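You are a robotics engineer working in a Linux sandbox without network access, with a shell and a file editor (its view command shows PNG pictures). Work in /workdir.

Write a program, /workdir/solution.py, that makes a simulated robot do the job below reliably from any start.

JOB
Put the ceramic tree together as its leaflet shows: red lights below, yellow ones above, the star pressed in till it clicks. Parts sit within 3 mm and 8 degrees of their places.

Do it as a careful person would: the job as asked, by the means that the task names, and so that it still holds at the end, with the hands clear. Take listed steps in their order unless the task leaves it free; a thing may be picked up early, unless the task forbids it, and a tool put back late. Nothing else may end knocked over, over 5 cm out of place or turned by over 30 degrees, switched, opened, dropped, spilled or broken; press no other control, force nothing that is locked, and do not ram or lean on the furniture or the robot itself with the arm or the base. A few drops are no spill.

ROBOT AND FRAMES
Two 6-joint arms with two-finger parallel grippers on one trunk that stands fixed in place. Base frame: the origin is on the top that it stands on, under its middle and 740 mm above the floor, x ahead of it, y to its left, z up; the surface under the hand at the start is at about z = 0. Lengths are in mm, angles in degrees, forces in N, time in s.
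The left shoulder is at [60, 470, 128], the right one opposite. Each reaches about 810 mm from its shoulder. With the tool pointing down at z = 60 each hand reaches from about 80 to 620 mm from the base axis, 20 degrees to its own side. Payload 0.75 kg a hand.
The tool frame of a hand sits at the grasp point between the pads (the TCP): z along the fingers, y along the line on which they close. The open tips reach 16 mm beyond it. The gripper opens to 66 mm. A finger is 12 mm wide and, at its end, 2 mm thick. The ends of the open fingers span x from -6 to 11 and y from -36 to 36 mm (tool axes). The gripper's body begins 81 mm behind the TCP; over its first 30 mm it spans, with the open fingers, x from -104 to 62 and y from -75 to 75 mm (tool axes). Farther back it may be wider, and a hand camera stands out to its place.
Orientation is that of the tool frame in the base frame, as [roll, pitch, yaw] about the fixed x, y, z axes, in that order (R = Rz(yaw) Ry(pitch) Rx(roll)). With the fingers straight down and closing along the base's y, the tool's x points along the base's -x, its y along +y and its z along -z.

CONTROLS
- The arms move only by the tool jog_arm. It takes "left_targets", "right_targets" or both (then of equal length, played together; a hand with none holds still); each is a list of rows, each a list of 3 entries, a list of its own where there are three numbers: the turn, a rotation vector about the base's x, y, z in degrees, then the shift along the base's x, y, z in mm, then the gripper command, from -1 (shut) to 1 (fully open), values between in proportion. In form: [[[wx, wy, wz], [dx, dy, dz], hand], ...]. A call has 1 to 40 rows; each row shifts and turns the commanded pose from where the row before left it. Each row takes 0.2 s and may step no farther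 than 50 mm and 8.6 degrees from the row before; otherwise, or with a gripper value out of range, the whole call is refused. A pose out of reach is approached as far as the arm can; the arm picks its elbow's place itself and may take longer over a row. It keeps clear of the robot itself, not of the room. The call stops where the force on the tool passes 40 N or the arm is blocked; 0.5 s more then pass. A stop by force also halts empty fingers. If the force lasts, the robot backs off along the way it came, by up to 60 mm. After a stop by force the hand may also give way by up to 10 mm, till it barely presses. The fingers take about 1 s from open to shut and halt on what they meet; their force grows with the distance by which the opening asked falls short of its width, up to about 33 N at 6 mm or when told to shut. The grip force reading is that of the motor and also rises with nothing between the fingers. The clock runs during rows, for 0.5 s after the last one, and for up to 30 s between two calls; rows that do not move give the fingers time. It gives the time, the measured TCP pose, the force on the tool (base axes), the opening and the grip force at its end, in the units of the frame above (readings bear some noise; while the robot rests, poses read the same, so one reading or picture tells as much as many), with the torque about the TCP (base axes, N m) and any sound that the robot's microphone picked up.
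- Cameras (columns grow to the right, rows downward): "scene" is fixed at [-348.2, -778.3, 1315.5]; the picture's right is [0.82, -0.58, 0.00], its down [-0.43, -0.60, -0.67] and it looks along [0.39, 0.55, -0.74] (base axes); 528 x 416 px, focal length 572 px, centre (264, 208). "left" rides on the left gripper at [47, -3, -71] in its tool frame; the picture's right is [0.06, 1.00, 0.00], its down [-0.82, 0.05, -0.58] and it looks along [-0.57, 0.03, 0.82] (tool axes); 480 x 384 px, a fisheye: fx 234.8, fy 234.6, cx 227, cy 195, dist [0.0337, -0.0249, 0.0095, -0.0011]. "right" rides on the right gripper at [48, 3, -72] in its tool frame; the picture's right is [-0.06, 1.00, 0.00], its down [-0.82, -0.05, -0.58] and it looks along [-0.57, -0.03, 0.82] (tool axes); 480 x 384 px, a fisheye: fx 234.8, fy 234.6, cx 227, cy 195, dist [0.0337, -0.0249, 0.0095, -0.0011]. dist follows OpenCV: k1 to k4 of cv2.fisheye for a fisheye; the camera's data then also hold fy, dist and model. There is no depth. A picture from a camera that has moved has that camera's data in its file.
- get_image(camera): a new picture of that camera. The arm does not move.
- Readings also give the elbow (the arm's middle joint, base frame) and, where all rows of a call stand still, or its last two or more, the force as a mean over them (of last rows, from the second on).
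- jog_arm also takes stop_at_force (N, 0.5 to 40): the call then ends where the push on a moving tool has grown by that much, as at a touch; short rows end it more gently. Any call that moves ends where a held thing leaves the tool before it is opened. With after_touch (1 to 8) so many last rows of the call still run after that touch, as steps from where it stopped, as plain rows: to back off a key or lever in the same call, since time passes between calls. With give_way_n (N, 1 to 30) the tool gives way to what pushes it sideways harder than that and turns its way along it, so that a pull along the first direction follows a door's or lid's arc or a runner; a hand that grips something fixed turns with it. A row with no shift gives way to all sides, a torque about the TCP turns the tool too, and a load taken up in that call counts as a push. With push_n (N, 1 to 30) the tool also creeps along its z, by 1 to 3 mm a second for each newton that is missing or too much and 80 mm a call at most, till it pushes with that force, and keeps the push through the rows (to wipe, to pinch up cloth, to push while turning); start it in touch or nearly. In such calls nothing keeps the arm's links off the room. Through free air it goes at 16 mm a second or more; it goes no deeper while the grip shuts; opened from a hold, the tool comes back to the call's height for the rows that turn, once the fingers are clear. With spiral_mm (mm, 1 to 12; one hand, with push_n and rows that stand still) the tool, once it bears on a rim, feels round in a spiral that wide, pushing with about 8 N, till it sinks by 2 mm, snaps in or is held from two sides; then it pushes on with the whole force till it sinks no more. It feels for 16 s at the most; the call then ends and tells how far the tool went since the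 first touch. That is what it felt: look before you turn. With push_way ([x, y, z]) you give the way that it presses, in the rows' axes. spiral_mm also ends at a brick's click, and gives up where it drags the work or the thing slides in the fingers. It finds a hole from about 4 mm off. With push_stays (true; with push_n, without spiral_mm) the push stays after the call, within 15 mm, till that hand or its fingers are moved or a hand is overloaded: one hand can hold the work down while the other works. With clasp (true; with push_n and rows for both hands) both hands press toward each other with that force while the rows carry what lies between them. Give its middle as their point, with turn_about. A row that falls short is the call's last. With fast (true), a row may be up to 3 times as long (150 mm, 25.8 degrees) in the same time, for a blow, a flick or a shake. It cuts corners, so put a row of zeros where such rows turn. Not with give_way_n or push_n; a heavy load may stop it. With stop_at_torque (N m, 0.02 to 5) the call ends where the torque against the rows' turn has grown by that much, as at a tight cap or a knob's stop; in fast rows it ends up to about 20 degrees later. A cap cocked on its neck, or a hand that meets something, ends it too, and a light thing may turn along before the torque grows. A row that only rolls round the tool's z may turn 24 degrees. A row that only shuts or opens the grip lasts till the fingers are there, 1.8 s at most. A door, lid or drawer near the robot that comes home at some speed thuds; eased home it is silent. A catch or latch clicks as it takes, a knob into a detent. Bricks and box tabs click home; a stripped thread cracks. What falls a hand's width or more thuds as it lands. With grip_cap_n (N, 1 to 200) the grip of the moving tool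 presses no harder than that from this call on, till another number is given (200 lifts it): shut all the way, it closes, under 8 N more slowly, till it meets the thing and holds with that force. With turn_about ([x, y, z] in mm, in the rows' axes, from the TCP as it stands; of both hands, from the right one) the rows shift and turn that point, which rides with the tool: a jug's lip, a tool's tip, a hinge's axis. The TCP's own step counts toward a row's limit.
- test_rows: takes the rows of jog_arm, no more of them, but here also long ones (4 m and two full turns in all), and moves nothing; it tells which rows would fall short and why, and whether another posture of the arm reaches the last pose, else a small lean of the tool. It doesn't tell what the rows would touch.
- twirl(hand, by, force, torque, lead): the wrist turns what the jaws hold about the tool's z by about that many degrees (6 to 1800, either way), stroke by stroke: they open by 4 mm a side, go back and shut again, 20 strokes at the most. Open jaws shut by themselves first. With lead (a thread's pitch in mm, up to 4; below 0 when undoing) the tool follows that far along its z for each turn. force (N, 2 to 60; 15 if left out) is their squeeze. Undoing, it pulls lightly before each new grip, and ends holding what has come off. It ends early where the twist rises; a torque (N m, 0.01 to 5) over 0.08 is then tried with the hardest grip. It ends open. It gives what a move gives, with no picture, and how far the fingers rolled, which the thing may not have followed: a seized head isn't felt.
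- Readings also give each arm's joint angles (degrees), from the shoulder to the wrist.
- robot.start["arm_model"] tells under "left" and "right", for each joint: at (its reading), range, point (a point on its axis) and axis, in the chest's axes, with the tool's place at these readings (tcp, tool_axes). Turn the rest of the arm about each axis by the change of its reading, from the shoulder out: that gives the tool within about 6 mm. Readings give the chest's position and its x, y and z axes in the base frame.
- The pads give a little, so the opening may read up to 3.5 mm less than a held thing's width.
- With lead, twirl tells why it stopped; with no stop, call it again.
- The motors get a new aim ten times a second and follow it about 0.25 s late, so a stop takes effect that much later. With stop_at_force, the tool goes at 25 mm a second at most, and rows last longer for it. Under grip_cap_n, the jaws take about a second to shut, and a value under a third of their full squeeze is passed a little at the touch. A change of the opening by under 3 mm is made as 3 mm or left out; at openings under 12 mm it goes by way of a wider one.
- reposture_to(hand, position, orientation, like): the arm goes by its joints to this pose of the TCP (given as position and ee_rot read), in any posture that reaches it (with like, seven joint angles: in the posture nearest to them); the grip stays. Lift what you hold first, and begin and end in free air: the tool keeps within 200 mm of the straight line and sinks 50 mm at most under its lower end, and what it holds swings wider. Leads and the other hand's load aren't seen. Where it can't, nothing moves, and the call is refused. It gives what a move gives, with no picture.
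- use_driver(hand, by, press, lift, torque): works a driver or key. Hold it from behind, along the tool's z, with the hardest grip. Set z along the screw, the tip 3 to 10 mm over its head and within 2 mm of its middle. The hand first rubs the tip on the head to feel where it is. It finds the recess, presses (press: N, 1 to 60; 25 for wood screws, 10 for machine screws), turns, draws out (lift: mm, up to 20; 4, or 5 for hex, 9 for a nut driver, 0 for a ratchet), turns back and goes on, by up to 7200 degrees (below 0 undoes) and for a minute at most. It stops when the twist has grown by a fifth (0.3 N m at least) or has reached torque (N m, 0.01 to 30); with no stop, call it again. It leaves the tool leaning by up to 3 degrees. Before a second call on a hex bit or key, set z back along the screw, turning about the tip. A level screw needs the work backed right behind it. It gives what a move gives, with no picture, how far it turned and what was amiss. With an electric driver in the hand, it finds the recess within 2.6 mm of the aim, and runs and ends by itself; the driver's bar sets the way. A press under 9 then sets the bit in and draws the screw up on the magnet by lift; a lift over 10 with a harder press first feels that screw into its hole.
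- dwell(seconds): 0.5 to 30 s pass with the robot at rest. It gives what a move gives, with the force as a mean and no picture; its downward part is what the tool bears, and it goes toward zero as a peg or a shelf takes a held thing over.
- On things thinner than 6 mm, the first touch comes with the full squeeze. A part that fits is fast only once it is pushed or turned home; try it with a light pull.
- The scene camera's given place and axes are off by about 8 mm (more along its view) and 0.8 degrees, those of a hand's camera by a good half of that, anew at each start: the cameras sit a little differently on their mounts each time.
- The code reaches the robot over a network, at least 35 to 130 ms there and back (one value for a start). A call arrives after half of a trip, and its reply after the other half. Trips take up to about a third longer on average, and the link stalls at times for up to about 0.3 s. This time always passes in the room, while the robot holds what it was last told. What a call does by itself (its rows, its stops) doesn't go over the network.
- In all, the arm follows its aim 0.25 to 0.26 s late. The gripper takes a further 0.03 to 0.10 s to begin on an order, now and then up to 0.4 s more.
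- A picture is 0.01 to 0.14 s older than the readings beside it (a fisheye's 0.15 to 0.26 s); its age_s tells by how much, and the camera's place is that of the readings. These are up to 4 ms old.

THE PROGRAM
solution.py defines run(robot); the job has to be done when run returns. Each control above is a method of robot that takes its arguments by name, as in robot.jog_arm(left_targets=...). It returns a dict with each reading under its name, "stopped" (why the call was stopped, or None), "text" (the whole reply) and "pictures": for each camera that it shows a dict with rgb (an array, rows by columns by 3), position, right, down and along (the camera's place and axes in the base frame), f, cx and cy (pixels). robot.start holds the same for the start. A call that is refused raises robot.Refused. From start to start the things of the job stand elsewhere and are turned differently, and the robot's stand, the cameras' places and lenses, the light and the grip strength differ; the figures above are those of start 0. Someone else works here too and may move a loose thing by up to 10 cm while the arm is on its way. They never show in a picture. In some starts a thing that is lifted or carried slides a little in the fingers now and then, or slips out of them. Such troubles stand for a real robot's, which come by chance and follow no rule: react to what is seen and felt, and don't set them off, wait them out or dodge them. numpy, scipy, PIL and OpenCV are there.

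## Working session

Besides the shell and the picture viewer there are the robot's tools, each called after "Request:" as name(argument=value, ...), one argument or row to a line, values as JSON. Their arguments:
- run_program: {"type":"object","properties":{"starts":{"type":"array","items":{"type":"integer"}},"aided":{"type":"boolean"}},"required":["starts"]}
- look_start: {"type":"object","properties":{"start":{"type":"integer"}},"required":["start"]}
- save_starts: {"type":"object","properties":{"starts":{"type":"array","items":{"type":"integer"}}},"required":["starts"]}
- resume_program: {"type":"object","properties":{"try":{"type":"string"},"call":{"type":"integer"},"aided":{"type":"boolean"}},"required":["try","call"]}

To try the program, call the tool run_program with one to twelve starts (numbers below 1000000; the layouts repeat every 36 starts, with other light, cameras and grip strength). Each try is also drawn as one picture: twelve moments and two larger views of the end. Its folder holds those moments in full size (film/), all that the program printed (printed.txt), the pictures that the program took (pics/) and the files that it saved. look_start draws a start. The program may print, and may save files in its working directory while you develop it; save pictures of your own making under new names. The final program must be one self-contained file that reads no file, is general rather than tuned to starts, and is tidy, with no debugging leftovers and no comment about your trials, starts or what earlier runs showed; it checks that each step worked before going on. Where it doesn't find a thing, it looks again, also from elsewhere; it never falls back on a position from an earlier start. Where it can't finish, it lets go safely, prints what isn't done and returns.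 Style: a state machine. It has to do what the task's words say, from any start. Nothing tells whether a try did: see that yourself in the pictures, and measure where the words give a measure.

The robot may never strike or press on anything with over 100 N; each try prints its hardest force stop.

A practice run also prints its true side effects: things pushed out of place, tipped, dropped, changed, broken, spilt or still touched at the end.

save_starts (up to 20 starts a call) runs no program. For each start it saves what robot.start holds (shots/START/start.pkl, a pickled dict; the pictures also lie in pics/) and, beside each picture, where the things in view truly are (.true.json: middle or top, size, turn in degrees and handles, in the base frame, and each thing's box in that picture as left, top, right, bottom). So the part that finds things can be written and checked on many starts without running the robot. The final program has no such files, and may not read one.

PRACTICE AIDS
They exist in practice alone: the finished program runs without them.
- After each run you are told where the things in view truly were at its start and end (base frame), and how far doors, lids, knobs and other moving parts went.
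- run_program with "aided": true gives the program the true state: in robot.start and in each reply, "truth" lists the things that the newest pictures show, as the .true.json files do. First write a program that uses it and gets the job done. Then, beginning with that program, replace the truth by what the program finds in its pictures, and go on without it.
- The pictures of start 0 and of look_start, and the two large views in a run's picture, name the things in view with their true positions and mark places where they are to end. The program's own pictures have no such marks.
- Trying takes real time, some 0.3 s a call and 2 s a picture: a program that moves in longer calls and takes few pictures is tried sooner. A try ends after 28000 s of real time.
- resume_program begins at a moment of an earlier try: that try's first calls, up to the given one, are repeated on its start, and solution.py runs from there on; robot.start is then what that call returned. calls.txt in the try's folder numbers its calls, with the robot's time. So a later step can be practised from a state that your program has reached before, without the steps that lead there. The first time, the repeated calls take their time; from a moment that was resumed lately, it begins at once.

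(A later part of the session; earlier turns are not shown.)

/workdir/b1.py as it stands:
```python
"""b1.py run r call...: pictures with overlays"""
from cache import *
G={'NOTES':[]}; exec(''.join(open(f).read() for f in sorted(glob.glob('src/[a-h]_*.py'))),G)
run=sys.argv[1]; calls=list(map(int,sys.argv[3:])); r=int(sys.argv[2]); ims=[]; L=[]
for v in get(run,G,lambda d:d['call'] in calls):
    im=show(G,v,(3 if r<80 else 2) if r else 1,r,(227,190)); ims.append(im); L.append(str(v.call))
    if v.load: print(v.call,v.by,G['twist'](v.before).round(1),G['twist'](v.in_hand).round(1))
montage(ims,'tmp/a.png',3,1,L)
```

```bash
cd /workdir; cat src/g_planner.py src/f_room.py
```

```text
# ---------------------------------------------------------------------------------- planning

HOVER = 45.0
HAND_OUTLINE = np.array([(2, 30, -12), (-5, 45, -47), (47, 0, -82), (0, 60, -92), (-100, 8, -110)])
SHOULDER_ZONE = ((134, 96), (75, 130))  # radii and heights of upright cylinders


def hand_points(opening):
    """Points on the outside of the hand, in the tool's frame."""
    fingers = [(x, side * (opening / 2 + thickness), 16 - back) for back in (0, 6, 13, 22, 34, 50, 72)
               for side in (-1, 1) for thickness in (0, 2 + 0.43 * back)
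               for x in np.linspace(-1 - 0.36 * back, 9 + 0.2 * back, 3)]
    body = [(x, y, z) for z, count in ((-81, 7), (-111, 3))
            for x in np.linspace(-104, 62, count) for y in np.linspace(-75, 75, count)]
    camera = [(x, y, -60) for x in (30, 68) for y in (-22, 0, 22)]
    return np.array(fingers + body + camera)


def shoulder_gap(side, tools):
    """For each tool pose, how far the hand stays outside the zone that the robot keeps free round its shoulder."""
    points = carry(tools, np.r_[HAND_OUTLINE, HAND_OUTLINE * [1, -1, 1]])
    distance = length(points[..., :2] - SHOULDERS[side][:2])
    return np.min([np.maximum(distance - radius, points[..., 2] - height) for radius, height in SHOULDER_ZONE], (0, -1))


def loaded_hand_points(arm):
    points = hand_points(arm.opening)
    return points if arm.load is None else np.r_[points, carry(arm.load.in_hand, arm.load.shape.hull)]


def swaying(arm, tools):
    """A cost for each tool pose in which a held tier leans, since it may swing in the fingers then."""
    if arm.load is None or isinstance(arm.load.shape, Peg):
        return np.zeros(len(tools))
    return 12 * (1 - (tools @ arm.load.in_hand)[:, 2, 2])


def holds_of(part):
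    """The tool's poses, in the part's frame, for taking it as it rests, and how awkward each one is."""
    grip = part.shape.grip
    if part.lies:
        foot = shift(*carry(part.pose, (0, 0, grip.lying))[:2], 1.5) @ turn(2, heading(part.pose[:, 2]))
        yaws, tilts = (0, 180), (-40, -30, -15, 0, 15, 30, 40, 50)
    else:
        foot = upright(part.pose) @ shift(z=grip.standing)
        yaws, tilts = np.arange(0, 360, grip.step), (-25, -12, 0, 12, 20, 30, 40)
    holds, costs = [], []
    for tilt in tilts:
        height = 5 * abs(np.sin(np.radians(tilt))) + 3.5 * np.cos(np.radians(tilt))
        holds += [inverse(part.pose) @ foot @ shift(z=height) @ hand_down(yaw, tilt) @ shift(*-PADS) for yaw in yaws]
        costs += [(tilt / (30 if tilt > 0 else 20)) ** 2 / 2] * len(yaws)
    return np.array(holds), np.array(costs)


class Way(NamedTuple):
    cost: float
    risk: float
    corners: np.ndarray
    path: np.ndarray


class Planner:
    """Chooses an arm's poses and ways by how near they come to its limits and to the things around.

    It shuns poses like the `tried` ones, in which something has gone wrong.
    """

    MARGINS = ((0, 0), (2, 4), (5, 12), (9, 22))  # in cells sideways and in mm upward
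    MARGIN_COSTS = np.array([10.0, 1.2, 0.3, 0.06])
    AROUND_LINKS = np.array([(0, 0, -42), (45, 0, 0), (-45, 0, 0), (0, 45, 0), (0, -45, 0)])
    RELAY_COST, WORST_COST = 6.0, 45.0

    def __init__(self, room, tried, without=None):
        self.tried, heights = tried, room.heights(without)
        free, base = heights == 0, room.part(BASE)
        if base:
            self.axis = base.pose[:2, 3]
            free &= length(CELLS - self.axis) > LARGE.radius + 20
        self.clearance = CELL * cv2.distanceTransform(free.astype(np.uint8), cv2.DIST_L2, 5)
        self.maps = np.dstack([cv2.dilate(heights + np.float32(rise) * (heights > 0), disc(cells))
                               for cells, rise in self.MARGINS])

    def crowding(self, arm, joints, points, sag=0.0):
        """A cost for each set of joint angles, from the arm's links and from these points of its tool."""
        elbow, wrist, tools = links(arm.side, joints)
        centres = np.concatenate([carry(elbow, [(-ELBOW_OFFSET, 0, 0), (0, 0, 0)]),
                                  between(elbow[:, :3, 3], wrist[:, :3, 3], 5)[1:].swapaxes(0, 1)], 1)
        points = np.concatenate([carry(arm.tool_at(joints), np.r_[points, self.AROUND_LINKS - [0, 0, 150]]),
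                                 (centres[:, :, None] + self.AROUND_LINKS).reshape(len(joints), -1, 3)], 1)
        return (np.sqrt((self.maps[cell_of(points)] > points[..., 2:] - sag).sum(1)) @ self.MARGIN_COSTS
                + 12 * np.square(np.clip(1 - shoulder_gap(arm.side, tools) / 10, 0, 2)))

    def cost(self, arm, tools, points, sag=0.0):
        joints = arm.joints_for(tools)
        costs = strain(joints)
        possible = np.isfinite(costs)
        if possible.any():
            costs[possible] += self.crowding(arm, joints[possible], points, sag)
            for tool in self.tried:
                gaps = twist(inverse(tool) @ tools[possible])
                costs[possible] += 3 * np.exp(-np.square(gaps / (70, 70, 70, 40, 40, 40)).sum(-1))
        return costs

    def visit(self, arm, shape, tools):
        """A cost for going down to each of these poses with the fingers just open around the shape."""
        points = hand_points(shape.grip.width + shape.grip.spare)
        return self.cost(arm, tools, points) + strain(arm.joints_for(shift(z=HOVER) @ tools))

    def pick(self, arm, part):
        """The arm's possible holds on the part, with their costs."""
        holds, costs = holds_of(part)
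        costs = costs + self.visit(arm, part.shape, part.pose @ holds)
        return holds[np.isfinite(costs)], costs[np.isfinite(costs)]

    def place(self, arm, shape, poses, holds):
        """A cost for every pose (rows) and every hold (columns); a hand that points upward is shunned."""
        tools = poses[:, None] @ holds
        return self.visit(arm, shape, tools) + 4 * np.square(np.maximum(tools[..., 2, 2] + 0.6, 0))

    def mounting(self, arm, shape, seats, holds):
        """As `place`, for seats on the tree.

        A peg is aimed best where the camera has the socket well in view and looks down on it at a slant:
        neither along the peg nor from over the tree's top.
        """
        costs = self.place(arm, shape, seats, holds)
        if isinstance(shape, Peg):
            cameras, radial = holds @ arm.mount, seats[:, None, :2, 3] - self.axis
            eyes, steepness = cameras[:, :3, 3], unit(cameras[:, :3, 3])[:, 2]
            in_view = (steepness > 0.3) & (unit(carry(inverse(cameras), [(0, 0, -25)]))[:, 0, 2] > 0.84)
            inward = -((carry(seats, eyes) - seats[:, None, :3, 3])[..., :2] * radial).sum(-1) / (length(radial) + 5)
            costs += np.where(in_view, 6 * (1 - steepness) ** 2 + 3 * (steepness > END_ON), np.inf)
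            costs += 8 * np.clip((inward - 12) / 30, 0, 1)
        return costs

    def direct(self, arm, part, seats, holds, costs):
        """The cost and the hold of the cheapest way for this arm to bring the part to one of its seats."""
        totals = costs + self.mounting(arm, part.shape, seats, holds).min(0)
        return totals.min(), holds[totals.argmin()]

    def free_spots(self, shape, arms):
        """Spots on the bare table with room for the shape, and within easy reach of the arms."""
        awkward = np.max([np.abs(length(CELLS - SHOULDERS[arm.side][:2]) - 420) for arm in arms], 0)
        merit = np.minimum(self.clearance - shape.radius, 45) - np.maximum(awkward - 100, 0) / 3
        merit[(self.clearance < shape.radius + 6) | (CELLS[..., 0] < 110)] = -np.inf
        for _ in range(14):
            if merit.max() > -np.inf:
                spot = CELLS[np.unravel_index(merit.argmax(), merit.shape)]
                merit[length(CELLS - spot) < 35] = -np.inf
                yield spot

    def relay(self, giver, taker, part, seats, holds, costs):
        """The cost, the giver's hold and the resting pose of the cheapest way with a stop on the table."""
        shape = part.shape
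        rest = shape.lying if part.lies else np.eye(4)
        rest = shift(*-carry(rest, shape.middle)[:2]) @ rest
        later_holds, later_costs = holds_of(Part(shape, rest))
        later_costs = later_costs + self.mounting(taker, shape, seats, later_holds).min(0)
        rests = np.array([shift(*spot) @ turn(2, yaw) @ rest
                          for spot in self.free_spots(shape, (giver, taker)) for yaw in range(0, 360, 20)])
        if not len(rests):
            return np.inf, None, None
        now, later = np.argsort(costs)[:8], np.argsort(later_costs)[:16]
        giving = costs[now] + self.place(giver, shape, rests, holds[now])
        taking = later_costs[later] + self.place(taker, shape, rests, later_holds[later])
        room = self.clearance[cell_of(carry(rests, [shape.middle])[:, 0])] - shape.radius
        totals = giving.min(1) + taking.min(1) + 12 / room
        best = totals.argmin()
        return totals[best], holds[now][giving[best].argmin()], rests[best]

    def viewpoint(self, arm, points, distance, earlier=()):
        """The tool's pose for a slanting look at the points, unlike the earlier poses."""
        middle = points.mean(0)
        bearing, slant, aside, tilt = (grid.ravel() for grid in np.meshgrid(
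            np.arange(0, 360, 20), (22, 35, 48), (-60, -30, 0, 30, 60), (-12, 0, 15, 30)))
        eyes = middle + distance * (turn(2, bearing) @ turn(1, -slant))[:, :3, 2]
        tools = hand_down(bearing + aside, tilt)
        tools[:, :3, 3] = eyes - tools[:, :3, :3] @ arm.mount[:3, 3]
        off_axis = np.degrees(np.arccos(((tools @ arm.mount)[:, :3, 2] * (middle - eyes) / distance).sum(1).clip(-1, 1)))
        sight = middle + (eyes - middle)[:, None] * np.linspace(0.15, 0.8, 12)[:, None]
        hidden = 1 - arm.would_see(tools, points)
        costs = (self.cost(arm, tools, loaded_hand_points(arm), sag=15) + swaying(arm, tools)
                 + 6 * hidden + 10 * (hidden > 0.6) + 0.3 * ((slant - 35) / 13) ** 2 + 0.4 * (off_axis / 30) ** 2
                 + 3 * (self.maps[..., 1][cell_of(sight)] > sight[..., 2])[:, 2:].any(1)
                 + np.abs(arm.joints_for(tools) - arm.joints).max(1) / 150)
        for tool in earlier:
            costs += 4 * np.exp(-(length(eyes - carry(tool, arm.mount[:3, 3])) / (0.6 * distance)) ** 2)
        if costs.min() > 14 and distance < 450:
            return self.viewpoint(arm, points, distance + 50, earlier)
        return tools[costs.argmin()]

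    def way(self, arm, tool):
        """Joint angles, one set for each row, to this pose: up as far as needed, across, and down.

        Where each such way comes near to something, its upper corners are varied till one is clear.
        """
        start, points = arm.tool, loaded_hand_points(arm)

        def judged(corners):
            corners = np.clip(corners, JOINT_MIN, JOINT_MAX)
            corners[0], corners[1:-1] = arm.joints, np.clip(corners[1:-1], JOINT_MIN + 6, JOINT_MAX - 6)
            path = paced(arm.side, corners)
            dense = between(np.r_[[arm.joints], path[:-1]], path, 3)[1:].reshape(-1, 6)
            risk = self.crowding(arm, dense, points, sag=12).sum() + 0.05 * swaying(arm, arm.tool_at(dense)).sum()
            return Way(risk + 0.25 * len(path), risk, corners, path)

        def arch(rise):
            level = min(start[2, 3], tool[2, 3]) + rise
            up, down = (arm.joints_for(np.array([shift(z=share * max(level - pose[2, 3], 0)) @ pose
                                                 for share in (0, 0.5, 1)])) for pose in (start, tool))
            return np.r_[up, [(up[-1] + down[-1]) / 2], down[::-1]]

        best = min((judged(arch(rise)) for rise in (0, 25, 50, 80, 120, 170, 230)), key=lambda way: way.cost)
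        dice = np.random.default_rng(0)
        for trial in range(300):
            if best.risk < 6:
                break
            change = dice.normal(0, (8, 8, 10, 18, 15, 20)) * dice.uniform(0.2, 1.3)
            bump = np.maximum(1 - np.abs(np.arange(7) - 2 - trial % 3) / 2, 0)
            best = min(best, judged(best.corners + bump[:, None] * change), key=lambda way: way.cost)
        NOTES.extend([f'[risk {best.risk:.0f}]'] * int(best.risk > 12))
        return best.path


# -------------------------------------------------------------------------------------- room

class Part:
    """A part of the tree, and what is known about it."""

    def __init__(self, shape, pose, seen_from=0.0):
        self.shape, self.pose, self.seen_from = shape, pose, seen_from
        self.in_hand = None  # its pose in the tool's frame while it is held
        self.askew = False  # whether that pose has been lost track of
        self.squared = False  # whether its pose tells which way its tenon faces
        self.mounted = shape is BASE
        self.failures, self.set_downs = 0, 0

    @property
    def middle(self):
        return carry(self.pose, self.shape.middle)

    @property
    def lies(self):
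        return lean(self.pose) > 45


def cell_of(points):
    """Row and column of the cell under each point."""
    index = np.clip((points[..., :2] - CELLS[0, 0]) / CELL + 0.5, 0, np.array(CELLS.shape[:2]) - 1).astype(int)
    return index[..., 0], index[..., 1]


def footprint(points):
    corners = np.stack(cell_of(points)[::-1], -1).astype(np.int32)
    return cv2.fillConvexPoly(np.zeros(CELLS.shape[:2], np.uint8), cv2.convexHull(corners), 1) > 0


class Room:
    """The parts, and the heights of everything else around them."""

    TIMBER_HEIGHT, CLUTTER_HEIGHT, LEAFLET_SLOPE, LEAFLET_HEIGHT = 18, 55, 2.0, 280
    NEAREST_LEAFLET, NEAREST_WALL = 470, 625

    def __init__(self):
        self.parts = []
        self.bare, self.timber = np.zeros((2,) + CELLS.shape[:2], bool)
        self.false_places = []
        self.wall = self.NEAREST_WALL

    def part(self, shape):
        return next((part for part in self.parts if part.shape is shape), None)

    def loose(self, shape):
        return [part for part in self.parts if part.shape is shape and not part.mounted and part.in_hand is None]

    def discard(self, part):
        """Forget a part that was seen wrongly, and take no blob there for one again."""
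        if part in self.parts:
            self.parts.remove(part)
            self.false_places.append((part.shape, part.middle))

    def merge(self, part):
        """Forget the other sightings of this loose peg, which has just been measured."""
        ground = footprint(carry(part.pose, part.shape.hull))
        for other in self.loose(RED) + self.loose(YELLOW) + self.loose(STAR):
            if other is not part and (ground & footprint(carry(other.pose, other.shape.hull))).any():
                self.parts.remove(other)

    def ground_of(self, part):
        """The cells under the part and around it."""
        return grow(footprint(carry(part.pose, part.shape.hull)), 5)

    def note(self, view):
        self.note_table(view)
        behind = np.zeros(view.lens.size, bool)
        for part in self.parts:
            if part.in_hand is None and (part.mounted or isinstance(part.shape, Scalloped)):
                behind |= view.silhouette(part.shape, part.pose)
        for shape in (RED, YELLOW, STAR):
            self.note_pegs(view, shape, grow(behind, 4))

    def note_table(self, view):
        near = length(CELLS - view.camera[:2, 3]) < 1.3 * view.camera[2, 3]
        _, table, timber = from_above(view, 0, grow(view.colour("table"), -1), view.colour("timber"))
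        self.bare &= ~grow(grow(near & timber, -5), 4)
        self.bare |= near & grow(grow(table, -2), 2)
        self.timber |= near & timber

    def note_pegs(self, view, shape, behind):
        """Add the pegs of this shape that the view shows, and drop those whose place it shows empty."""
        unseen, eye = self.loose(shape), view.camera[:3, 3]
        for blob, place in peg_blobs(view, shape):
            doubted = any(other is shape and length(place - at) < 20 for other, at in self.false_places)
            if doubted or behind[blob].mean() > 0.6 or place[1] < -330 or place[0] < -20:
                continue
            distance = length(place - eye)
            asides = {part: length(np.cross(part.middle - eye, unit(place - eye))) for part in self.loose(shape)}
            part = min(asides, key=asides.get, default=None)
            if part is None or asides[part] > 8 + 0.03 * max(distance, part.seen_from):
                part = Part(shape, None, np.inf)
                self.parts.append(part)
            if distance < 0.8 * part.seen_from:
                part.pose, part.seen_from = resting_guesses(view, shape, blob, place)[0], distance
            unseen = [other for other in unseen if other is not part]
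        coloured = view.colour(shape.colour)
        for part in unseen:
            around = grow(view.silhouette(shape, part.pose), 4)
            in_sight = view.shows(view.project(part.middle[None])).all() and not (around & (view.mask | behind)).any()
            if in_sight and length(part.middle - eye) < 330 and coloured[around].mean() < 0.03:
                self.parts.remove(part)

    def heights(self, without=None):
        """For every cell, the height of what stands on it."""
        x, y = np.moveaxis(CELLS, -1, 0)
        standing = [part for part in self.parts if part.in_hand is None]
        free = self.bare.copy()
        for part in standing:
            free |= self.ground_of(part)
        free = grow(grow(free, 3), -3)
        heights = np.where(free, 0, np.where(grow(self.timber, 3), self.TIMBER_HEIGHT, self.CLUTTER_HEIGHT))
        leaflet_foot = median_filter(np.where(free, x, self.NEAREST_LEAFLET).max(0), 21)
        heights = np.maximum(heights, np.minimum(self.LEAFLET_SLOPE * (x - leaflet_foot), self.LEAFLET_HEIGHT))
        self.wall = max([self.wall] + [part.pose[1, 3] + part.shape.radius + 10 for part in standing])
        heights[(y > self.wall) | (length(CELLS) < 30)] = 1000
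        for shoulder in SHOULDERS.values():
            heights[length(CELLS - shoulder[:2]) < 50] = 160
        for part in standing:
            for piece in part.shape.pieces if part is not without else []:
                corners = carry(part.pose, piece)
                heights = np.maximum(heights, footprint(corners) * corners[:, 2].max())
        return heights.astype(np.float32)
```

```bash
cd /workdir; export OMP_NUM_THREADS=1 OPENBLAS_NUM_THREADS=1; python3 b1.py 027_start24 0 246 248 254 256 258 260; cat cache.py
```

```text
246 grasp [  29.7   -0.1   56.4 -110.  -110.5   29.4] [  28.9    0.1   56.9 -110.  -110.3   29.6]
248 locate [  28.9    0.1   56.9 -110.  -110.3   29.6] [  28.9    0.1   56.9 -110.  -110.3   29.6]
"""views of a run: get(run, globals(), keep); python3 cache.py run makes views.pkl by replay"""
from replay import *
import io,contextlib
from types import SimpleNamespace as NS
NAMES={'base':'tree base','large tier':'large tree tier','medium tier':'medium tree tier','small tier':'small tree tier','red light':'red peg light','yellow light':'yellow peg light','star':'star'}
def make(run,last):
    ns,b,rob=load(run); rob.stop=last; out=[]; old=b.look
    def look(*a,**k):
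        load=b.arm.load; before=load and load.in_hand; arm=b.arm; by=sys._getframe(1).f_code.co_name
        try: return old(*a,**k)
        finally: out.append(dict(call=rob.i,by=by,side=arm.side,joints=arm.joints,opening=arm.opening,load=load and load.shape.name,before=before,in_hand=load and load.in_hand,
            step=b.steps.index(b.step),parts=[(p.shape.name,p.pose.copy(),p.mounted) for p in b.room.parts if p.in_hand is None]))
    b.look=look
    with contextlib.redirect_stdout(io.StringIO()): play(b)
    pickle.dump(dict(views=out,errors=b.calibration.errors,arms={s:(a.mount,a.white_balance) for s,a in b.arms.items()},room=(b.room.bare,b.room.timber)),open(folder(run)+'/views.pkl','wb'))
def get(run,G,keep=lambda d:True):
    D=pickle.load(open(folder(run)+'/views.pkl','rb')); start,log=pickle.load(open(folder(run)+'/rec.pkl','rb')); cal=G['Calibration'](); cal.errors=D['errors']; arms={}
    SH={G[k].name:G[k] for k in 'BASE LARGE MEDIUM SMALL RED YELLOW STAR'.split()}; steps=G['leaflet_steps']()
    for s,(m,w) in D['arms'].items(): a=arms[s]=G['Arm'](NS(start=start),s,cal); a.mount,a.white_balance=m,w
    for d in D['views']:
        if not keep(d): continue
        a=arms[d['side']]; a.joints,a.opening=d['joints'],d['opening']; a.load=d['load'] and NS(shape=SH[d['load']],in_hand=d['in_hand']); r=log[d['call']-1][2]
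        v=G['View'](a,cv2.imdecode(r['pictures'][d['side']]['rgb'],1)); v.run=run; v.truth=r.get('truth'); v.room=D.get('room')
        for k in 'call by before in_hand'.split(): setattr(v,k,d[k])
        v.load=d['load'] and SH[d['load']]; v.step=steps[d['step']]; v.parts=[(SH[n],p,m) for n,p,m in d['parts']]; yield v
def true_of(v,shape,c):
    ts=[t for t in v.truth or [] if t['name']==NAMES[shape.name]]
    return min(ts,key=lambda t:np.linalg.norm(np.array(t['centre'])-c)) if ts else None
if __name__=='__main__': make(sys.argv[1],int(sys.argv[2]))
```

View /workdir/tmp/a.png

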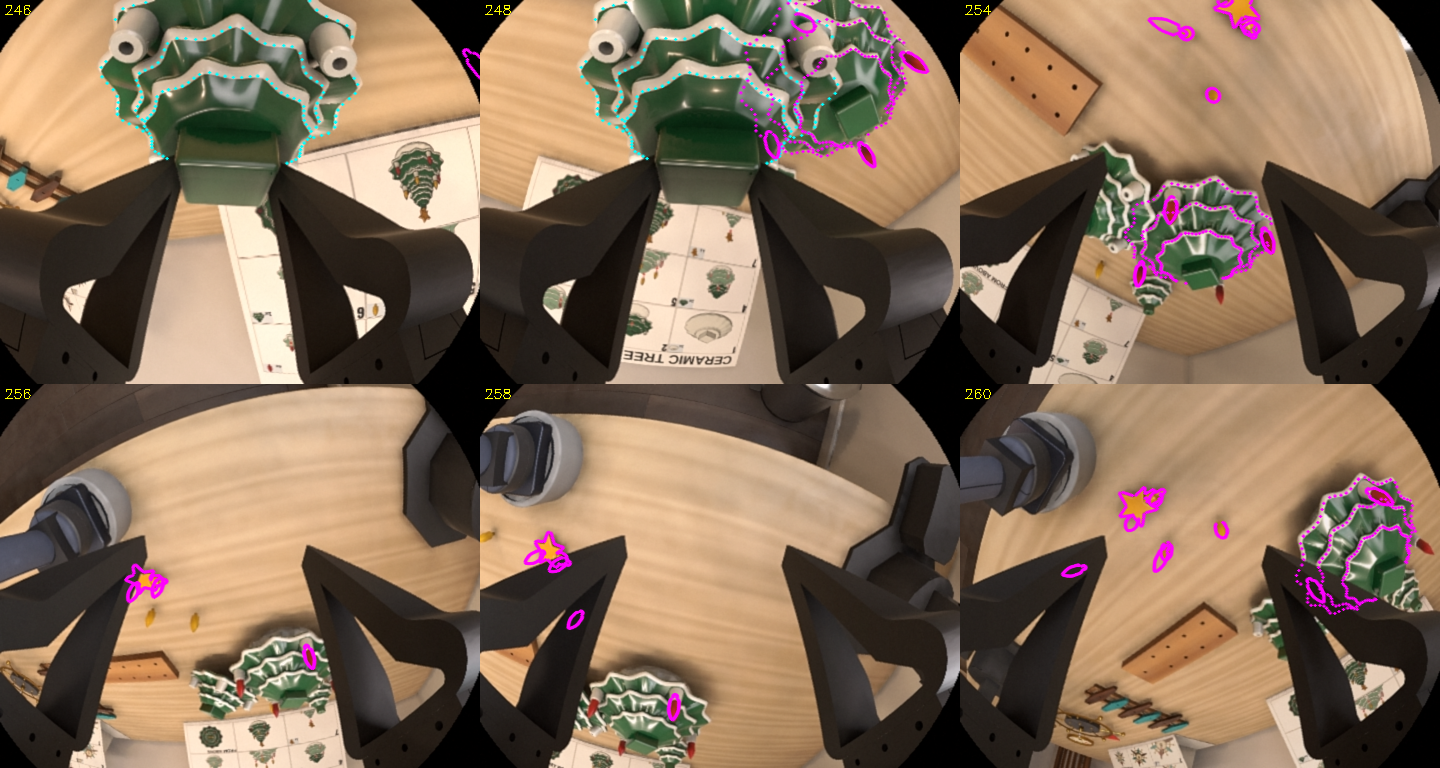

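```bash
cd /workdir; for r in runs/01[5-9]_* runs/02*; do n=$(grep -c . $r/calls.txt); s=$(grep -h "slipped out" $r/printed.txt | sed 's/ has slipped.*//; s/the //' | tr '\n' ','); e=$(grep -hE "put together|Not done" $r/printed.txt | cut -c1-30); echo "$(basename $r) $n [$s] $e"; done
```

```text
015_start0 115 [] 
015_start12 123 [] 
015_start22 125 [] 
015_start33 131 [] 
015_start34 109 [] 
015_start7 107 [] 
016_start25 164 [] 
017_start25 514 [] The tree is put together.
018_start25 167 [] 
018_start7 162 [] 
019_start0 961 [] The tree is put together.
019_start1 793 [] The tree is put together.
019_start2 534 [] 
019_start33 921 [star,] The tree is put together.
019_start4 830 [] The tree is put together.
019_start5 460 [] 
020_start2 512 [] The tree is put together.
020_start22 600 [small tier,medium tier,] The tree is put together.
020_start34 631 [large tier,yellow light,small tier,] The tree is put together.
020_start7 531 [] The tree is put together.
020_start9 598 [small tier,] The tree is put together.
021_start10 706 [] The tree is put together.
021_start13 19 [] Not done: large tier not in pl
021_start16 557 [] The tree is put together.
021_start25 549 [] The tree is put together.
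021_start29 529 [] The tree is put together.
021_start34 570 [] The tree is put together.
022_start11 26 [] 
022_start13 30 [] 
022_start49 25 [] 
023_start10 685 [] The tree is put together.
023_start13 624 [] The tree is put together.
023_start14 520 [] The tree is put together.
023_start17 511 [] The tree is put together.
023_start20 394 [] Not done: red light not in pla
023_start27 596 [star,] The tree is put together.
024_start20 702 [] 
025_start13 595 [] The tree is put together.
025_start20 763 [] Not done: star not in place, s
025_start21 507 [] The tree is put together.
025_start3 709 [] The tree is put together.
026_start12 545 [] The tree is put together.
026_start19 604 [] The tree is put together.
026_start20 575 [] The tree is put together.
026_start28 627 [] Not done: yellow light not in 
026_start6 488 [] The tree is put together.
026_start8 516 [] The tree is put together.
027_start11 381 [medium tier,] Not done: medium tier not in p
027_start15 556 [] The tree is put together.
027_start18 586 [] The tree is put together.
027_start23 562 [] The tree is put together.
027_start24 375 [medium tier,] Not done: medium tier not in p
027_start28 616 [] The tree is put together.
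```

```bash
cd /workdir; cat src/c_vision.py
```

```text
# ------------------------------------------------------------------------------------ vision

WOOD = np.array([1.0, 0.79, 0.58])


def sample(image, pixels):
    flat = np.asarray(pixels, np.float32).reshape(-1, np.shape(pixels)[-2], 2)
    values = cv2.remap(image, flat[..., 0], flat[..., 1], cv2.INTER_LINEAR, borderMode=cv2.BORDER_REPLICATE)
    return values.reshape(np.shape(pixels)[:-1] + image.shape[2:])


def blur(image, sigma):
    return cv2.GaussianBlur(image.astype(np.float32), (0, 0), sigma)


def disc(radius):
    return cv2.getStructuringElement(cv2.MORPH_ELLIPSE, (2 * radius + 1,) * 2)


def grow(mask, pixels):
    return (cv2.dilate if pixels > 0 else cv2.erode)(mask.astype(np.uint8), disc(abs(pixels))) > 0


class Lens:
    """A hand camera's fisheye."""

    def __init__(self, picture):
        self.size = picture["rgb"].shape[:2]
        self.focal = np.array([picture["f"], picture["fy"]])
        self.centre = np.array([picture["cx"], picture["cy"]]) - 0.5
        self.terms = np.r_[picture["dist"][::-1], 1]
        self.pixels = np.stack(np.mgrid[:self.size[0], :self.size[1]][::-1], -1)
        self.dark_corners = length(self.pixels - self.centre) > 1.08 * picture["f"]

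    def project(self, points):
        off_axis = length(points[..., :2]) + 1e-9
        angle = np.minimum(np.arctan2(off_axis, points[..., 2]), 1.5)
        scale = angle * np.polyval(self.terms, angle * angle) / off_axis
        return self.centre + self.focal * points[..., :2] * scale[..., None]

    def ray(self, pixels):
        flat = (np.asarray(pixels, float) - self.centre) / self.focal
        angle = reach = length(flat) + 1e-9
        for _ in range(6):
            angle = reach / np.polyval(self.terms, angle * angle)
        return np.concatenate([flat * (np.sin(angle) / reach)[..., None], np.cos(angle)[..., None]], -1)

    def silhouette(self, shape, pose):
        """Mask of a shape whose pose is given in the camera's frame."""
        mask = np.zeros(self.size, np.uint8)
        for piece in shape.pieces:
            corners = np.round(self.project(carry(pose, piece)) * 8).astype(np.int32)
            cv2.fillConvexPoly(mask, cv2.convexHull(corners), 1, shift=3)
        return mask > 0

    def behind_fingers(self, mount, opening):
        """Mask of what the hand itself hides."""
        mask = self.dark_corners.astype(np.uint8)
        height, width = self.size
        mask[height - 45:] = 1
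        lines = Fingers(opening).lines
        outline = np.concatenate([between(*line, 5) for line in lines[:3]])
        for mirror, border in ((1, width), (-1, 0)):
            edge = self.project(carry(inverse(mount), outline * [1, mirror, 1]))
            closing = [(border, edge[-1, 1] - 4), (border, height), (edge[0, 0], height)]
            cv2.fillPoly(mask, [np.round(np.r_[edge, closing]).astype(np.int32)], 1)
        return grow(mask, 2)

    def shows(self, pixels, mask):
        inside = ((pixels > 4) & (pixels < np.array(self.size[::-1]) - 5)).all(-1)
        return inside & (sample(mask.astype(np.float32), pixels) < 0.1)


class View:
    """A hand camera's picture, with the arm's state at that moment."""

    def __init__(self, arm, raw):
        self.arm, self.lens, self.joints, self.opening, self.raw = arm, arm.lens, arm.joints, arm.opening, raw
        self.develop()

    def develop(self):
        """Balance the colours, and mask the hand and its load."""
        arm = self.arm
        self.rgb = (self.raw * arm.white_balance).astype(np.float32)
        red, green, blue = np.moveaxis(self.rgb, -1, 0)
        self.channels = {"dark": -red, "blue": blue.copy(), "white": 1.7 * blue - red,
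                         "warm": red - 1.7 * blue, "ruddy": red - 1.27 * green}
        self.hand_mask = self.lens.behind_fingers(arm.mount, self.opening)
        self.mask = self.hand_mask | arm.behind_load()

    @property
    def tool(self):
        return self.arm.tool_at(self.joints)

    @property
    def camera(self):
        return self.tool @ self.arm.mount

    def project(self, points):
        return self.lens.project(carry(inverse(self.camera), points))

    def on_level(self, pixels, z):
        """Where the pixels' rays meet the level z."""
        camera = self.camera
        rays = self.lens.ray(pixels) @ camera[:3, :3].T
        return camera[:3, 3] + rays * ((z - camera[2, 3]) / np.minimum(rays[..., 2], -0.05))[..., None]

    def shows(self, pixels):
        return self.lens.shows(pixels, self.mask)

    def silhouette(self, shape, pose):
        return self.lens.silhouette(shape, inverse(self.camera) @ pose)

    def colour(self, name):
        """Mask of the pixels that have this colour."""
        red, green, blue = np.moveaxis(blur(self.rgb, 0.8) + 4, -1, 0)
        return ~self.mask & {
            "green": lambda: (green > 1.15 * red) & (green > 1.18 * blue),
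            "white": lambda: (blue > 0.71 * red) & (green < 1.12 * red) & (red > 85),
            "wood": lambda: (blue < 0.71 * red) & (blue > 0.36 * red) & (green < red) & (green > 0.55 * red),
            "table": lambda: (blue < 0.68 * red) & (blue > 0.46 * red) & (green < 0.9 * red) & (green > 0.735 * red),
            "timber": lambda: (blue < 0.6 * red) & (blue > 0.3 * red) & (green < 0.735 * red),
            "red": lambda: (green < 0.52 * red) & (red > 55),
            "yellow": lambda: (blue < 0.5 * green) & (blue < 0.36 * red) & (green > 0.52 * red) & (red > 55),
        }[name]()


def find_edges(view, shape, pixels, normals, reach):
    """How far along their normals the shape's edges lie from the pixels, and which were found."""
    steps = np.arange(-reach - 5, reach + 5.01, 0.5)
    along = normals[:, ::-1] * [1, -1]
    image = view.channels[shape.channel]
    profiles = np.mean([sample(image, (pixels + along * aside)[:, None] + normals[:, None] * steps[:, None])
                        for aside in (-0.8, 0, 0.8)], 0)
    if shape.look == "ridge":
        response = -9 * gaussian_filter1d(profiles, 3, axis=1, order=2)
    else:
        response = -2 * gaussian_filter1d(profiles, 1.6, axis=1, order=1)
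        if shape.look == "either":
            response = np.abs(response)
    if shape.channel == "dark":
        response = response * 75 / (25 - np.roll(profiles, 5, axis=1))
    before, here, after = response[:, :-2], response[:, 1:-1], response[:, 2:]
    steps = steps[1:-1]
    peaks = (here >= before) & (here > after) & (here > 6) & (np.abs(steps) <= reach)
    merit = np.where(peaks, here * np.exp(-(steps / reach / 1.3) ** 2), 0)
    best = np.arange(len(pixels)), merit.argmax(1)
    bend = np.minimum(before[best] - 2 * here[best] + after[best], -1e-6)
    return steps[best[1]] + 0.25 * (before[best] - after[best]) / bend, peaks[best]


class Fit:
    """A shape fitted to the edges in one view or in several; the last one is the main view.

    `slack` says how far the guess may be off, along and about three axes through the shape's middle:
    the base's, turned by `axes`. `mask` is what counts as hidden, if not the hand and its load.
    `quality` is the share of the edges in sight that were found where the fitted pose has them.
    """

    def __init__(self, views, shape, guess, slack, reaches=(8, 5, 3, 2), mask=None, axes=np.eye(4)):
        views = views if isinstance(views, list) else [views]
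        self.view, self.shape, self.mask = views[-1], shape, mask
        self.information = np.zeros((6, 6))
        cameras = [inverse(view.camera) for view in views]
        start = shift(*carry(guess, shape.middle)) @ axes
        back = inverse(start) @ guess
        step, weights = np.zeros(6), np.diag(1 / np.square(slack, dtype=float))
        probes = 0.01 * np.eye(7, 6, -1)

        def errors(steps):
            return np.concatenate([
                ((view.lens.project(carry(camera @ start @ nudge(steps) @ back, points)) - targets) * normals).sum(-1)
                for view, camera, (points, normals, targets) in zip(views, cameras, found)], -1)

        for reach in reaches:
            found = [self.measure(view, camera @ start @ nudge(step) @ back, reach) for view, camera in zip(views, cameras)]
            count = len(found[-1][0])
            if count < 10:
                break
            for _ in range(3):
                error, *probed = errors(step + probes)
                slopes = (probed - error) / 0.01
                trust = 1 / (1 + (error / (0.25 * reach)) ** 2) / (0.3 ** 2 * max(1, count / 20))
                self.information = slopes * trust @ slopes.T
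                step = step - np.linalg.solve(self.information + weights, slopes * trust @ error + weights @ step)
        self.quality = (np.abs(errors(step)[-count:]) < 1.0).sum() / self.in_sight if count >= 10 else 0.0
        self.pose = start @ nudge(step) @ back
        self.in_camera = cameras[-1] @ self.pose
        own_axes = np.kron(np.eye(2), (nudge(step) @ back)[:3, :3])
        self.information = own_axes.T @ self.information @ own_axes

    def measure(self, view, pose, reach):
        """The shape's edge points that were found in the view, with their normals and their pixels."""
        points, tangents = self.shape.edges(inverse(pose)[:3, 3])
        pixels = view.lens.project(carry(pose, points))
        along = unit(view.lens.project(carry(pose, points + 0.1 * tangents)) - pixels)
        normals = along[:, ::-1] * [1, -1]
        shown = view.lens.shows(pixels, view.mask if self.mask is None else self.mask)
        offsets, found = find_edges(view, self.shape, pixels, normals, reach)
        found &= shown
        self.in_sight, self.share_seen = shown.sum(), shown.mean()
        return points[found], normals[found], (pixels + normals * offsets[:, None])[found]
```

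```bash
cd /workdir; cat src/e_arm.py; grep -n -A1 "^def \|^class " src/a_geometry.py | grep -v '^--' | cut -c1-150 | head -70; cat rec.py
```

```text
# --------------------------------------------------------------------------------------- arm

class Trouble(Exception):
    """A step has not gone as planned."""


class Gone(Trouble):
    """A loose part is not to be found at its place."""


def read_pose(reply, side):
    pose = shift(*reply[side + "_position"])
    pose[:3, :3] = Rotation.from_euler("xyz", reply[side + "_ee_rot"], degrees=True).as_matrix()
    return pose


def paced(side, corners):
    """Joint angles, one set for each row, along the straight legs between these sets; slow at both ends."""
    dense = np.concatenate([between(a, b, 12) for a, b in zip(corners, corners[1:])])
    tools = forward(side, dense)
    strides = np.c_[length(np.diff(tools[:, :3, 3], axis=0)) / 28,
                    length(twist(tools[1:] @ inverse(tools[:-1]))[:, 3:]) / 5.5, np.abs(np.diff(dense, axis=0)) / 6]
    progress = np.r_[0, np.cumsum(strides.max(1) + 1e-9)]
    times = np.linspace(0, 1, int(1.6 * progress[-1]) + 2)[1:]
    marks = progress[-1] * (times - 0.6 * np.sin(2 * np.pi * times) / (2 * np.pi))
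    return np.stack([np.interp(marks, progress, angles) for angles in dense.T], -1)


class Arm:
    """One arm with its gripper and its camera.

    Friction lets each joint rest anywhere in a band about its aim, and the arm's weight draws the
    shoulder's band aside. `aim` is the reckoned aim of the joints; every reading corrects it.
    """

    PLAY = np.array([0.11, 0.65, 0.33, 0.11, 0.09, 0.17])
    SHOULDER_JOINT = np.eye(6)[1]
    TRIAL_SHIFTS = np.mgrid[-3:4, -3:4, -3:4].reshape(3, -1).T
    FULL_OPENING = 66.0

    def __init__(self, robot, side, calibration):
        self.robot, self.side, self.calibration = robot, side, calibration
        self.load, self.grip, self.clicks = None, 1.0, 0
        self.take_reading(robot.start)
        self.aim = self.joints + self.band(self.joints)[0]
        picture = robot.start["pictures"][side]
        camera = shift(*picture["position"])
        camera[:3, :3] = Rotation.from_matrix(np.c_[picture["right"], picture["down"], picture["along"]]).as_matrix()
        self.lens, self.white_balance = Lens(picture), np.ones(3)
        self.mount = inverse(read_pose(robot.start, side)) @ camera

    def take_reading(self, reply):
        self.joints = backward(self.side, read_pose(reply, self.side))
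        self.opening = reply[self.side + "_opening"]
        self.clicks += any(sound in str(reply.get("heard")) for sound in ("click", "snap"))

    def tool_at(self, joints):
        return self.calibration.tool_at(self.side, joints)

    def joints_for(self, tool):
        return self.calibration.joints_for(self.side, tool)

    @property
    def tool(self):
        return self.tool_at(self.joints)

    # ----- the camera

    def look(self):
        return View(self, self.robot.get_image(camera=self.side)["pictures"][self.side]["rgb"])

    def adjust_camera(self, views):
        """Find the camera's true seat from the fingers in these views, and its colour cast from the table."""
        wood = np.concatenate([view.raw[:150][~view.mask[:150]] for view in views]) + 1.0
        wood = wood[wood[:, 0] > 60]
        blueness = wood[:, 2] / wood[:, 0]
        self.white_balance = 180 * WOOD / np.median(wood[blueness < np.percentile(blueness, 70)], 0)
        fits = [Fit(view, Fingers(view.opening), view.tool, (4, 4, 6, 0.4, 0.4, 0.4), (24, 16, 10, 6, 3, 2),
                    self.lens.dark_corners) for view in views]
        self.mount = inverse(max(fits, key=lambda fit: fit.quality).in_camera)
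        for view in views:
            view.develop()

    def behind_load(self):
        """Mask of what the load hides from the camera."""
        if self.load is None:
            return np.zeros(self.lens.size, bool)
        return grow(self.lens.silhouette(self.load.shape, inverse(self.mount) @ self.load.in_hand), 3)

    def would_see(self, tools, points):
        """The share of the points that the camera has in free sight from each of these tool poses."""
        pixels = self.lens.project(carry(inverse(tools @ self.mount), points))
        return self.lens.shows(pixels, self.lens.behind_fingers(self.mount, self.opening) | self.behind_load()).mean(-1)

    # ----- the joints

    def band(self, joints):
        """How far each joint's aim lies ahead of it on average, and by how much it may differ from that."""
        reach = length((links(self.side, joints)[1][:3, 3] - SHOULDERS[self.side])[:2])
        return (self.SHOULDER_JOINT * (0.95 - reach / 267),
                self.PLAY + self.SHOULDER_JOINT * (max(reach, 270) - 400) / 870)

    def outcome(self, joints, aims):
        """Where the joints come to rest for one aim, or for each of several that lie close together."""
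        ahead, play = self.band(aims.reshape(-1, 6)[0])
        return np.clip(joints, aims - ahead - play, aims - ahead + play)

    def order(self, control, **arguments):
        """Call one of the robot's controls for this arm, and check that it has run to its end."""
        try:
            reply = control(**arguments)
            self.take_reading(reply)
            reason = reply["stopped"] or next((reply[key] for key in reply if "out of reach" in key), None)
        except self.robot.Refused as refusal:
            reason = refusal
        if reason:
            self.aim = self.joints
            raise Trouble(f"the {self.side} arm stopped: {reason}")

    def bend_elbow(self):
        """Leave a stretched posture by way of the joints, since rows may fold the elbow the wrong way from there."""
        if self.joints[2] > JOINT_MIN[2] + 2:
            return
        tool = forward(self.side, self.joints)
        tool = shift(*80 * unit(SHOULDERS[self.side][:2] - tool[:2, 3]), 20) @ tool
        like = list(self.robot.start[self.side + "_joint angles"])
        like[1], like[3], like[5] = backward(self.side, tool)[[1, 2, 4]].tolist()
        self.order(self.robot.reposture_to, hand=self.side, position=tool[:3, 3].tolist(), like=like,
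                   orientation=Rotation.from_matrix(tool[:3, :3]).as_euler("xyz", degrees=True).tolist())
        self.aim = self.joints
        if self.joints[2] < JOINT_MIN[2] + 2:
            raise Trouble(f"the {self.side} arm is still stretched")

    def jog(self, rows, rest):
        self.order(self.robot.jog_arm, **{self.side + "_targets": rows + [[[0, 0, 0], [0, 0, 0], self.grip]] * rest})

    def send(self, commands, trust=0.5):
        """Give one row for each commanded pose; `trust` is how far a short move's reading corrects the aim."""
        for first in range(0, len(commands), 38):
            start, expected, command, rows = self.joints, self.joints, forward(self.side, self.aim), []
            for wanted in commands[first:first + 38]:
                spin, move = twist(wanted @ inverse(command))[3:].round(1), (wanted - command)[:3, 3].round(1)
                rows.append([spin.tolist(), move.tolist(), self.grip])
                command = np.c_[(nudge(np.r_[0, 0, 0, spin]) @ command)[:, :3], command[:, 3] + np.r_[move, 0]]
                expected = self.outcome(expected, backward(self.side, command))
            self.jog(rows, min(len(rows), 2))
            weight = np.minimum(trust * (1 + np.abs(self.joints - start) / 5), 1)
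            self.aim = backward(self.side, command) + weight * (self.joints - expected)

    def set_opening(self, width):
        self.grip = float(np.clip(2 * width / self.FULL_OPENING - 1, -1, 1))
        self.jog([], 3)

    def follow(self, path):
        """Move through these joint angles, one set for each row, making up for the joints' play."""
        ahead, play = self.band(self.joints)
        edge, passed, aims = np.clip((self.aim - self.joints - ahead) / play, -1, 1), self.joints, []
        for joints in path:
            moving = np.abs(joints - passed) > 0.04
            edge, passed = np.where(moving, np.sign(joints - passed), edge), np.where(moving, joints, passed)
            ahead, play = self.band(joints)
            aims.append(joints + ahead + edge * play)
        self.send(forward(self.side, aims))

    def slide(self, tool):
        """Move the tool straight to this pose."""
        start = self.tool
        gap = twist(inverse(start) @ tool)
        corners = self.joints_for(start @ nudge(between(np.zeros(6), gap, 2 + int(length(gap[:3]) / 15))))
        self.follow(paced(self.side, np.clip(corners, JOINT_MIN - 4, JOINT_MAX + 4)))

    def rise(self, height):
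        self.slide(shift(z=height) @ self.tool)

    def ease_up(self, height):
        """Rise slowly, so that what the hand has tipped settles back without a jolt."""
        self.send([shift(z=z) @ forward(self.side, self.aim) for z in np.arange(0.6, height, 0.6)])

    def step_to(self, place, point, trust=0.5):
        """Bring this point of the tool to a near place by a plain shift, which the arm follows best."""
        command = forward(self.side, self.aim)
        best = wanted = place - carry(self.tool_at(self.outcome(self.joints, self.aim)), point)
        for pitch in (2, 0.6, 0.2):
            shifts = best + pitch * self.TRIAL_SHIFTS
            commands = command + nudge(np.c_[shifts, 0 * shifts]) - np.eye(4)
            reached = carry(self.tool_at(self.outcome(self.joints, backward(self.side, commands))), [point])[:, 0]
            costs = length((reached - place) * [1, 1, 0.5]) ** 2 + 0.01 * length(shifts - wanted) ** 2
            best = shifts[costs.argmin()]
        self.send([shift(*best) @ command], trust)

    def approach(self, tool, point, heights, across):
        """Come down to the pose by way of these heights, till this point of the tool is that near to its place."""
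        self.slide(shift(z=heights[0]) @ tool)
        place = carry(tool, point)
        for height in (*heights[1:], 0):
            self.step_to(place + (0, 0, height), point)
        for _ in range(4):
            if length((carry(self.tool, point) - place)[:2]) < across:
                return
            self.step_to(place, point)
        gap = length(carry(self.tool, point) - place)
        if gap > across + 3:
            raise Trouble(f"the {self.side} arm falls short by {gap:.0f} mm")

    def lower(self, tool, point, stride, firmness):
        """Step down to the pose, or till the hand is held up by `firmness` mm; tell how far it stays above."""
        place = carry(tool, point)
        aim = above = (carry(self.tool, point) - place)[2]
        while above > 0.7 and above - aim < firmness:
            aim = max(aim - stride, 0) if aim > 0.5 else aim - min(stride, 1.5)
            self.step_to(place + (0, 0, aim), point, trust=0)
            above = (carry(self.tool, point) - place)[2]
        if above - aim > 2.5:
            self.send([shift(z=above - aim - 1) @ forward(self.side, self.aim)], trust=0)
        return above
16:def turn(axis, degrees):
17-    """Pose, or array of poses, that turns about the axis 0, 1 or 2."""
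28:def shift(x=0.0, y=0.0, z=0.0):
29-    result = np.eye(4)
34:def nudge(step):
35-    """Pose, or array of poses, from a shift and a rotation vector."""
43:def twist(pose):
44-    """Shift and rotation vector of a pose, or of an array of poses."""
52:def carry(pose, points):
53-    """The points, given in the pose's frame, in the outer frame."""
58:def length(vectors):
59-    return np.linalg.norm(vectors, axis=-1)
62:def unit(vectors):
63-    return vectors / (length(vectors)[..., None] + 1e-12)
66:def heading(vector):
67-    return np.degrees(np.arctan2(vector[1], vector[0]))
70:def lean(pose):
71-    """Angle between the pose's z and the vertical."""
75:def wrap(angle, period=360.0):
76-    return (angle + period / 2) % period - period / 2
79:def ring(radius, z, count, first=0.0):
80-    angle = np.radians(first + np.arange(count) * 360 / count)
84:def between(start, end, count):
85-    return np.linspace(np.asarray(start, float), np.asarray(end, float), count)
88:def upright(pose, z=None):
89-    """The pose stood plumb, with its heading kept."""
94:def hand_down(yaw, tilt=0.0):
95-    """Tool pointing down, its camera looking toward yaw; a tilt lowers the camera's side."""
107:def links(side, joints):
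108-    """Poses of the elbow, the wrist and the tool for one or many sets of joint angles."""
115:def forward(side, joints):
116-    return links(side, joints)[2]
119:def backward(side, tool):
120-    """Joint angles, elbow up, for one or many tool poses; the arm is stretched where they are too far."""
134:def strain(joints):
135-    """A cost for coming near the joints' limits; it is infinite beyond them."""
140:class Calibration:
141-    """How far each arm's shoulder (five values), joints (six) and fingers (five) lie from their readings.


# ---- development only
import pickle, time, traceback, sys
class Rec:
    def __init__(s, robot):
        s.robot, s.start, s.Refused, s.log = robot, robot.start, robot.Refused, []
    def __getattr__(s, name):
        def call(**kw):
            try: r = getattr(s.robot, name)(**kw)
            except s.robot.Refused as e:
                s.log.append((name, kw, str(e))); raise
            r2 = dict(r)
            if r.get('pictures'):
                r2['pictures'] = {k: dict(p, rgb=cv2.imencode('.png', np.asarray(p['rgb']))[1]) for k, p in r['pictures'].items()}
            if r.get('heard'): NOTES.append(f"<{len(s.log) + 1} {r['heard']}>")
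            s.log.append((name, kw, r2)); return r
        return call
def traced(builder, rec):
    for name in STATES:
        def wrap_(f, name=name):
            def g():
                t = time.process_time(); r = None
                try:
                    r = f(); return r
                except Trouble as e:
                    NOTES.append(f'!! {str(e)[:70]}'); raise
                finally:
                    arm = builder.arm
                    TRACE.append(f'{len(rec.log):4d} {name:9s} {builder.step.shape.name:12s} {arm.side} cpu {time.process_time()-t:.1f} cost {builder.plan.cost if builder.plan else 0:.1f} at {np.round(arm.tool[:3,3])} ' + ' '.join(NOTES)); NOTES.clear()
            return g
        if hasattr(builder, name): setattr(builder, name, wrap_(getattr(builder, name)))
    old = builder.look
    def look(*a, **k):
        load = builder.arm.load; before = load and load.in_hand
        arm = builder.arm; by = sys._getframe(1).f_code.co_name
        try: return old(*a, **k)
        finally:
            VIEWS.append(dict(call=len(rec.log), by=by, side=arm.side, joints=arm.joints, opening=arm.opening, load=load and load.shape.name, before=before,
                          in_hand=load and load.in_hand, step=builder.steps.index(builder.step), parts=[(p.shape.name, p.pose.copy(), p.mounted) for p in builder.room.parts if p.in_hand is None]))
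    builder.look = look
STATES = 'survey choose search inspect grasp deliver set_down stack insert press check recover finish review give_up'.split()
TRACE, NOTES, VIEWS = [], [], []
def run(robot):
    rec = Rec(robot); b = globals().get('Dev', Builder)(rec); traced(b, rec)
    try: b.run()
    except Exception: traceback.print_exc(); print(traceback.format_exc()[-1500:])
    finally:
        pickle.dump((rec.start, rec.log), open('rec.pkl', 'wb')); open('trace.txt', 'w').write('\n'.join(TRACE) + '\n')
        pickle.dump(dict(views=VIEWS, errors=b.calibration.errors, arms={s: (a.mount, a.white_balance) for s, a in b.arms.items()},
                         room=(b.room.bare, b.room.timber)), open('views.pkl', 'wb'))
```

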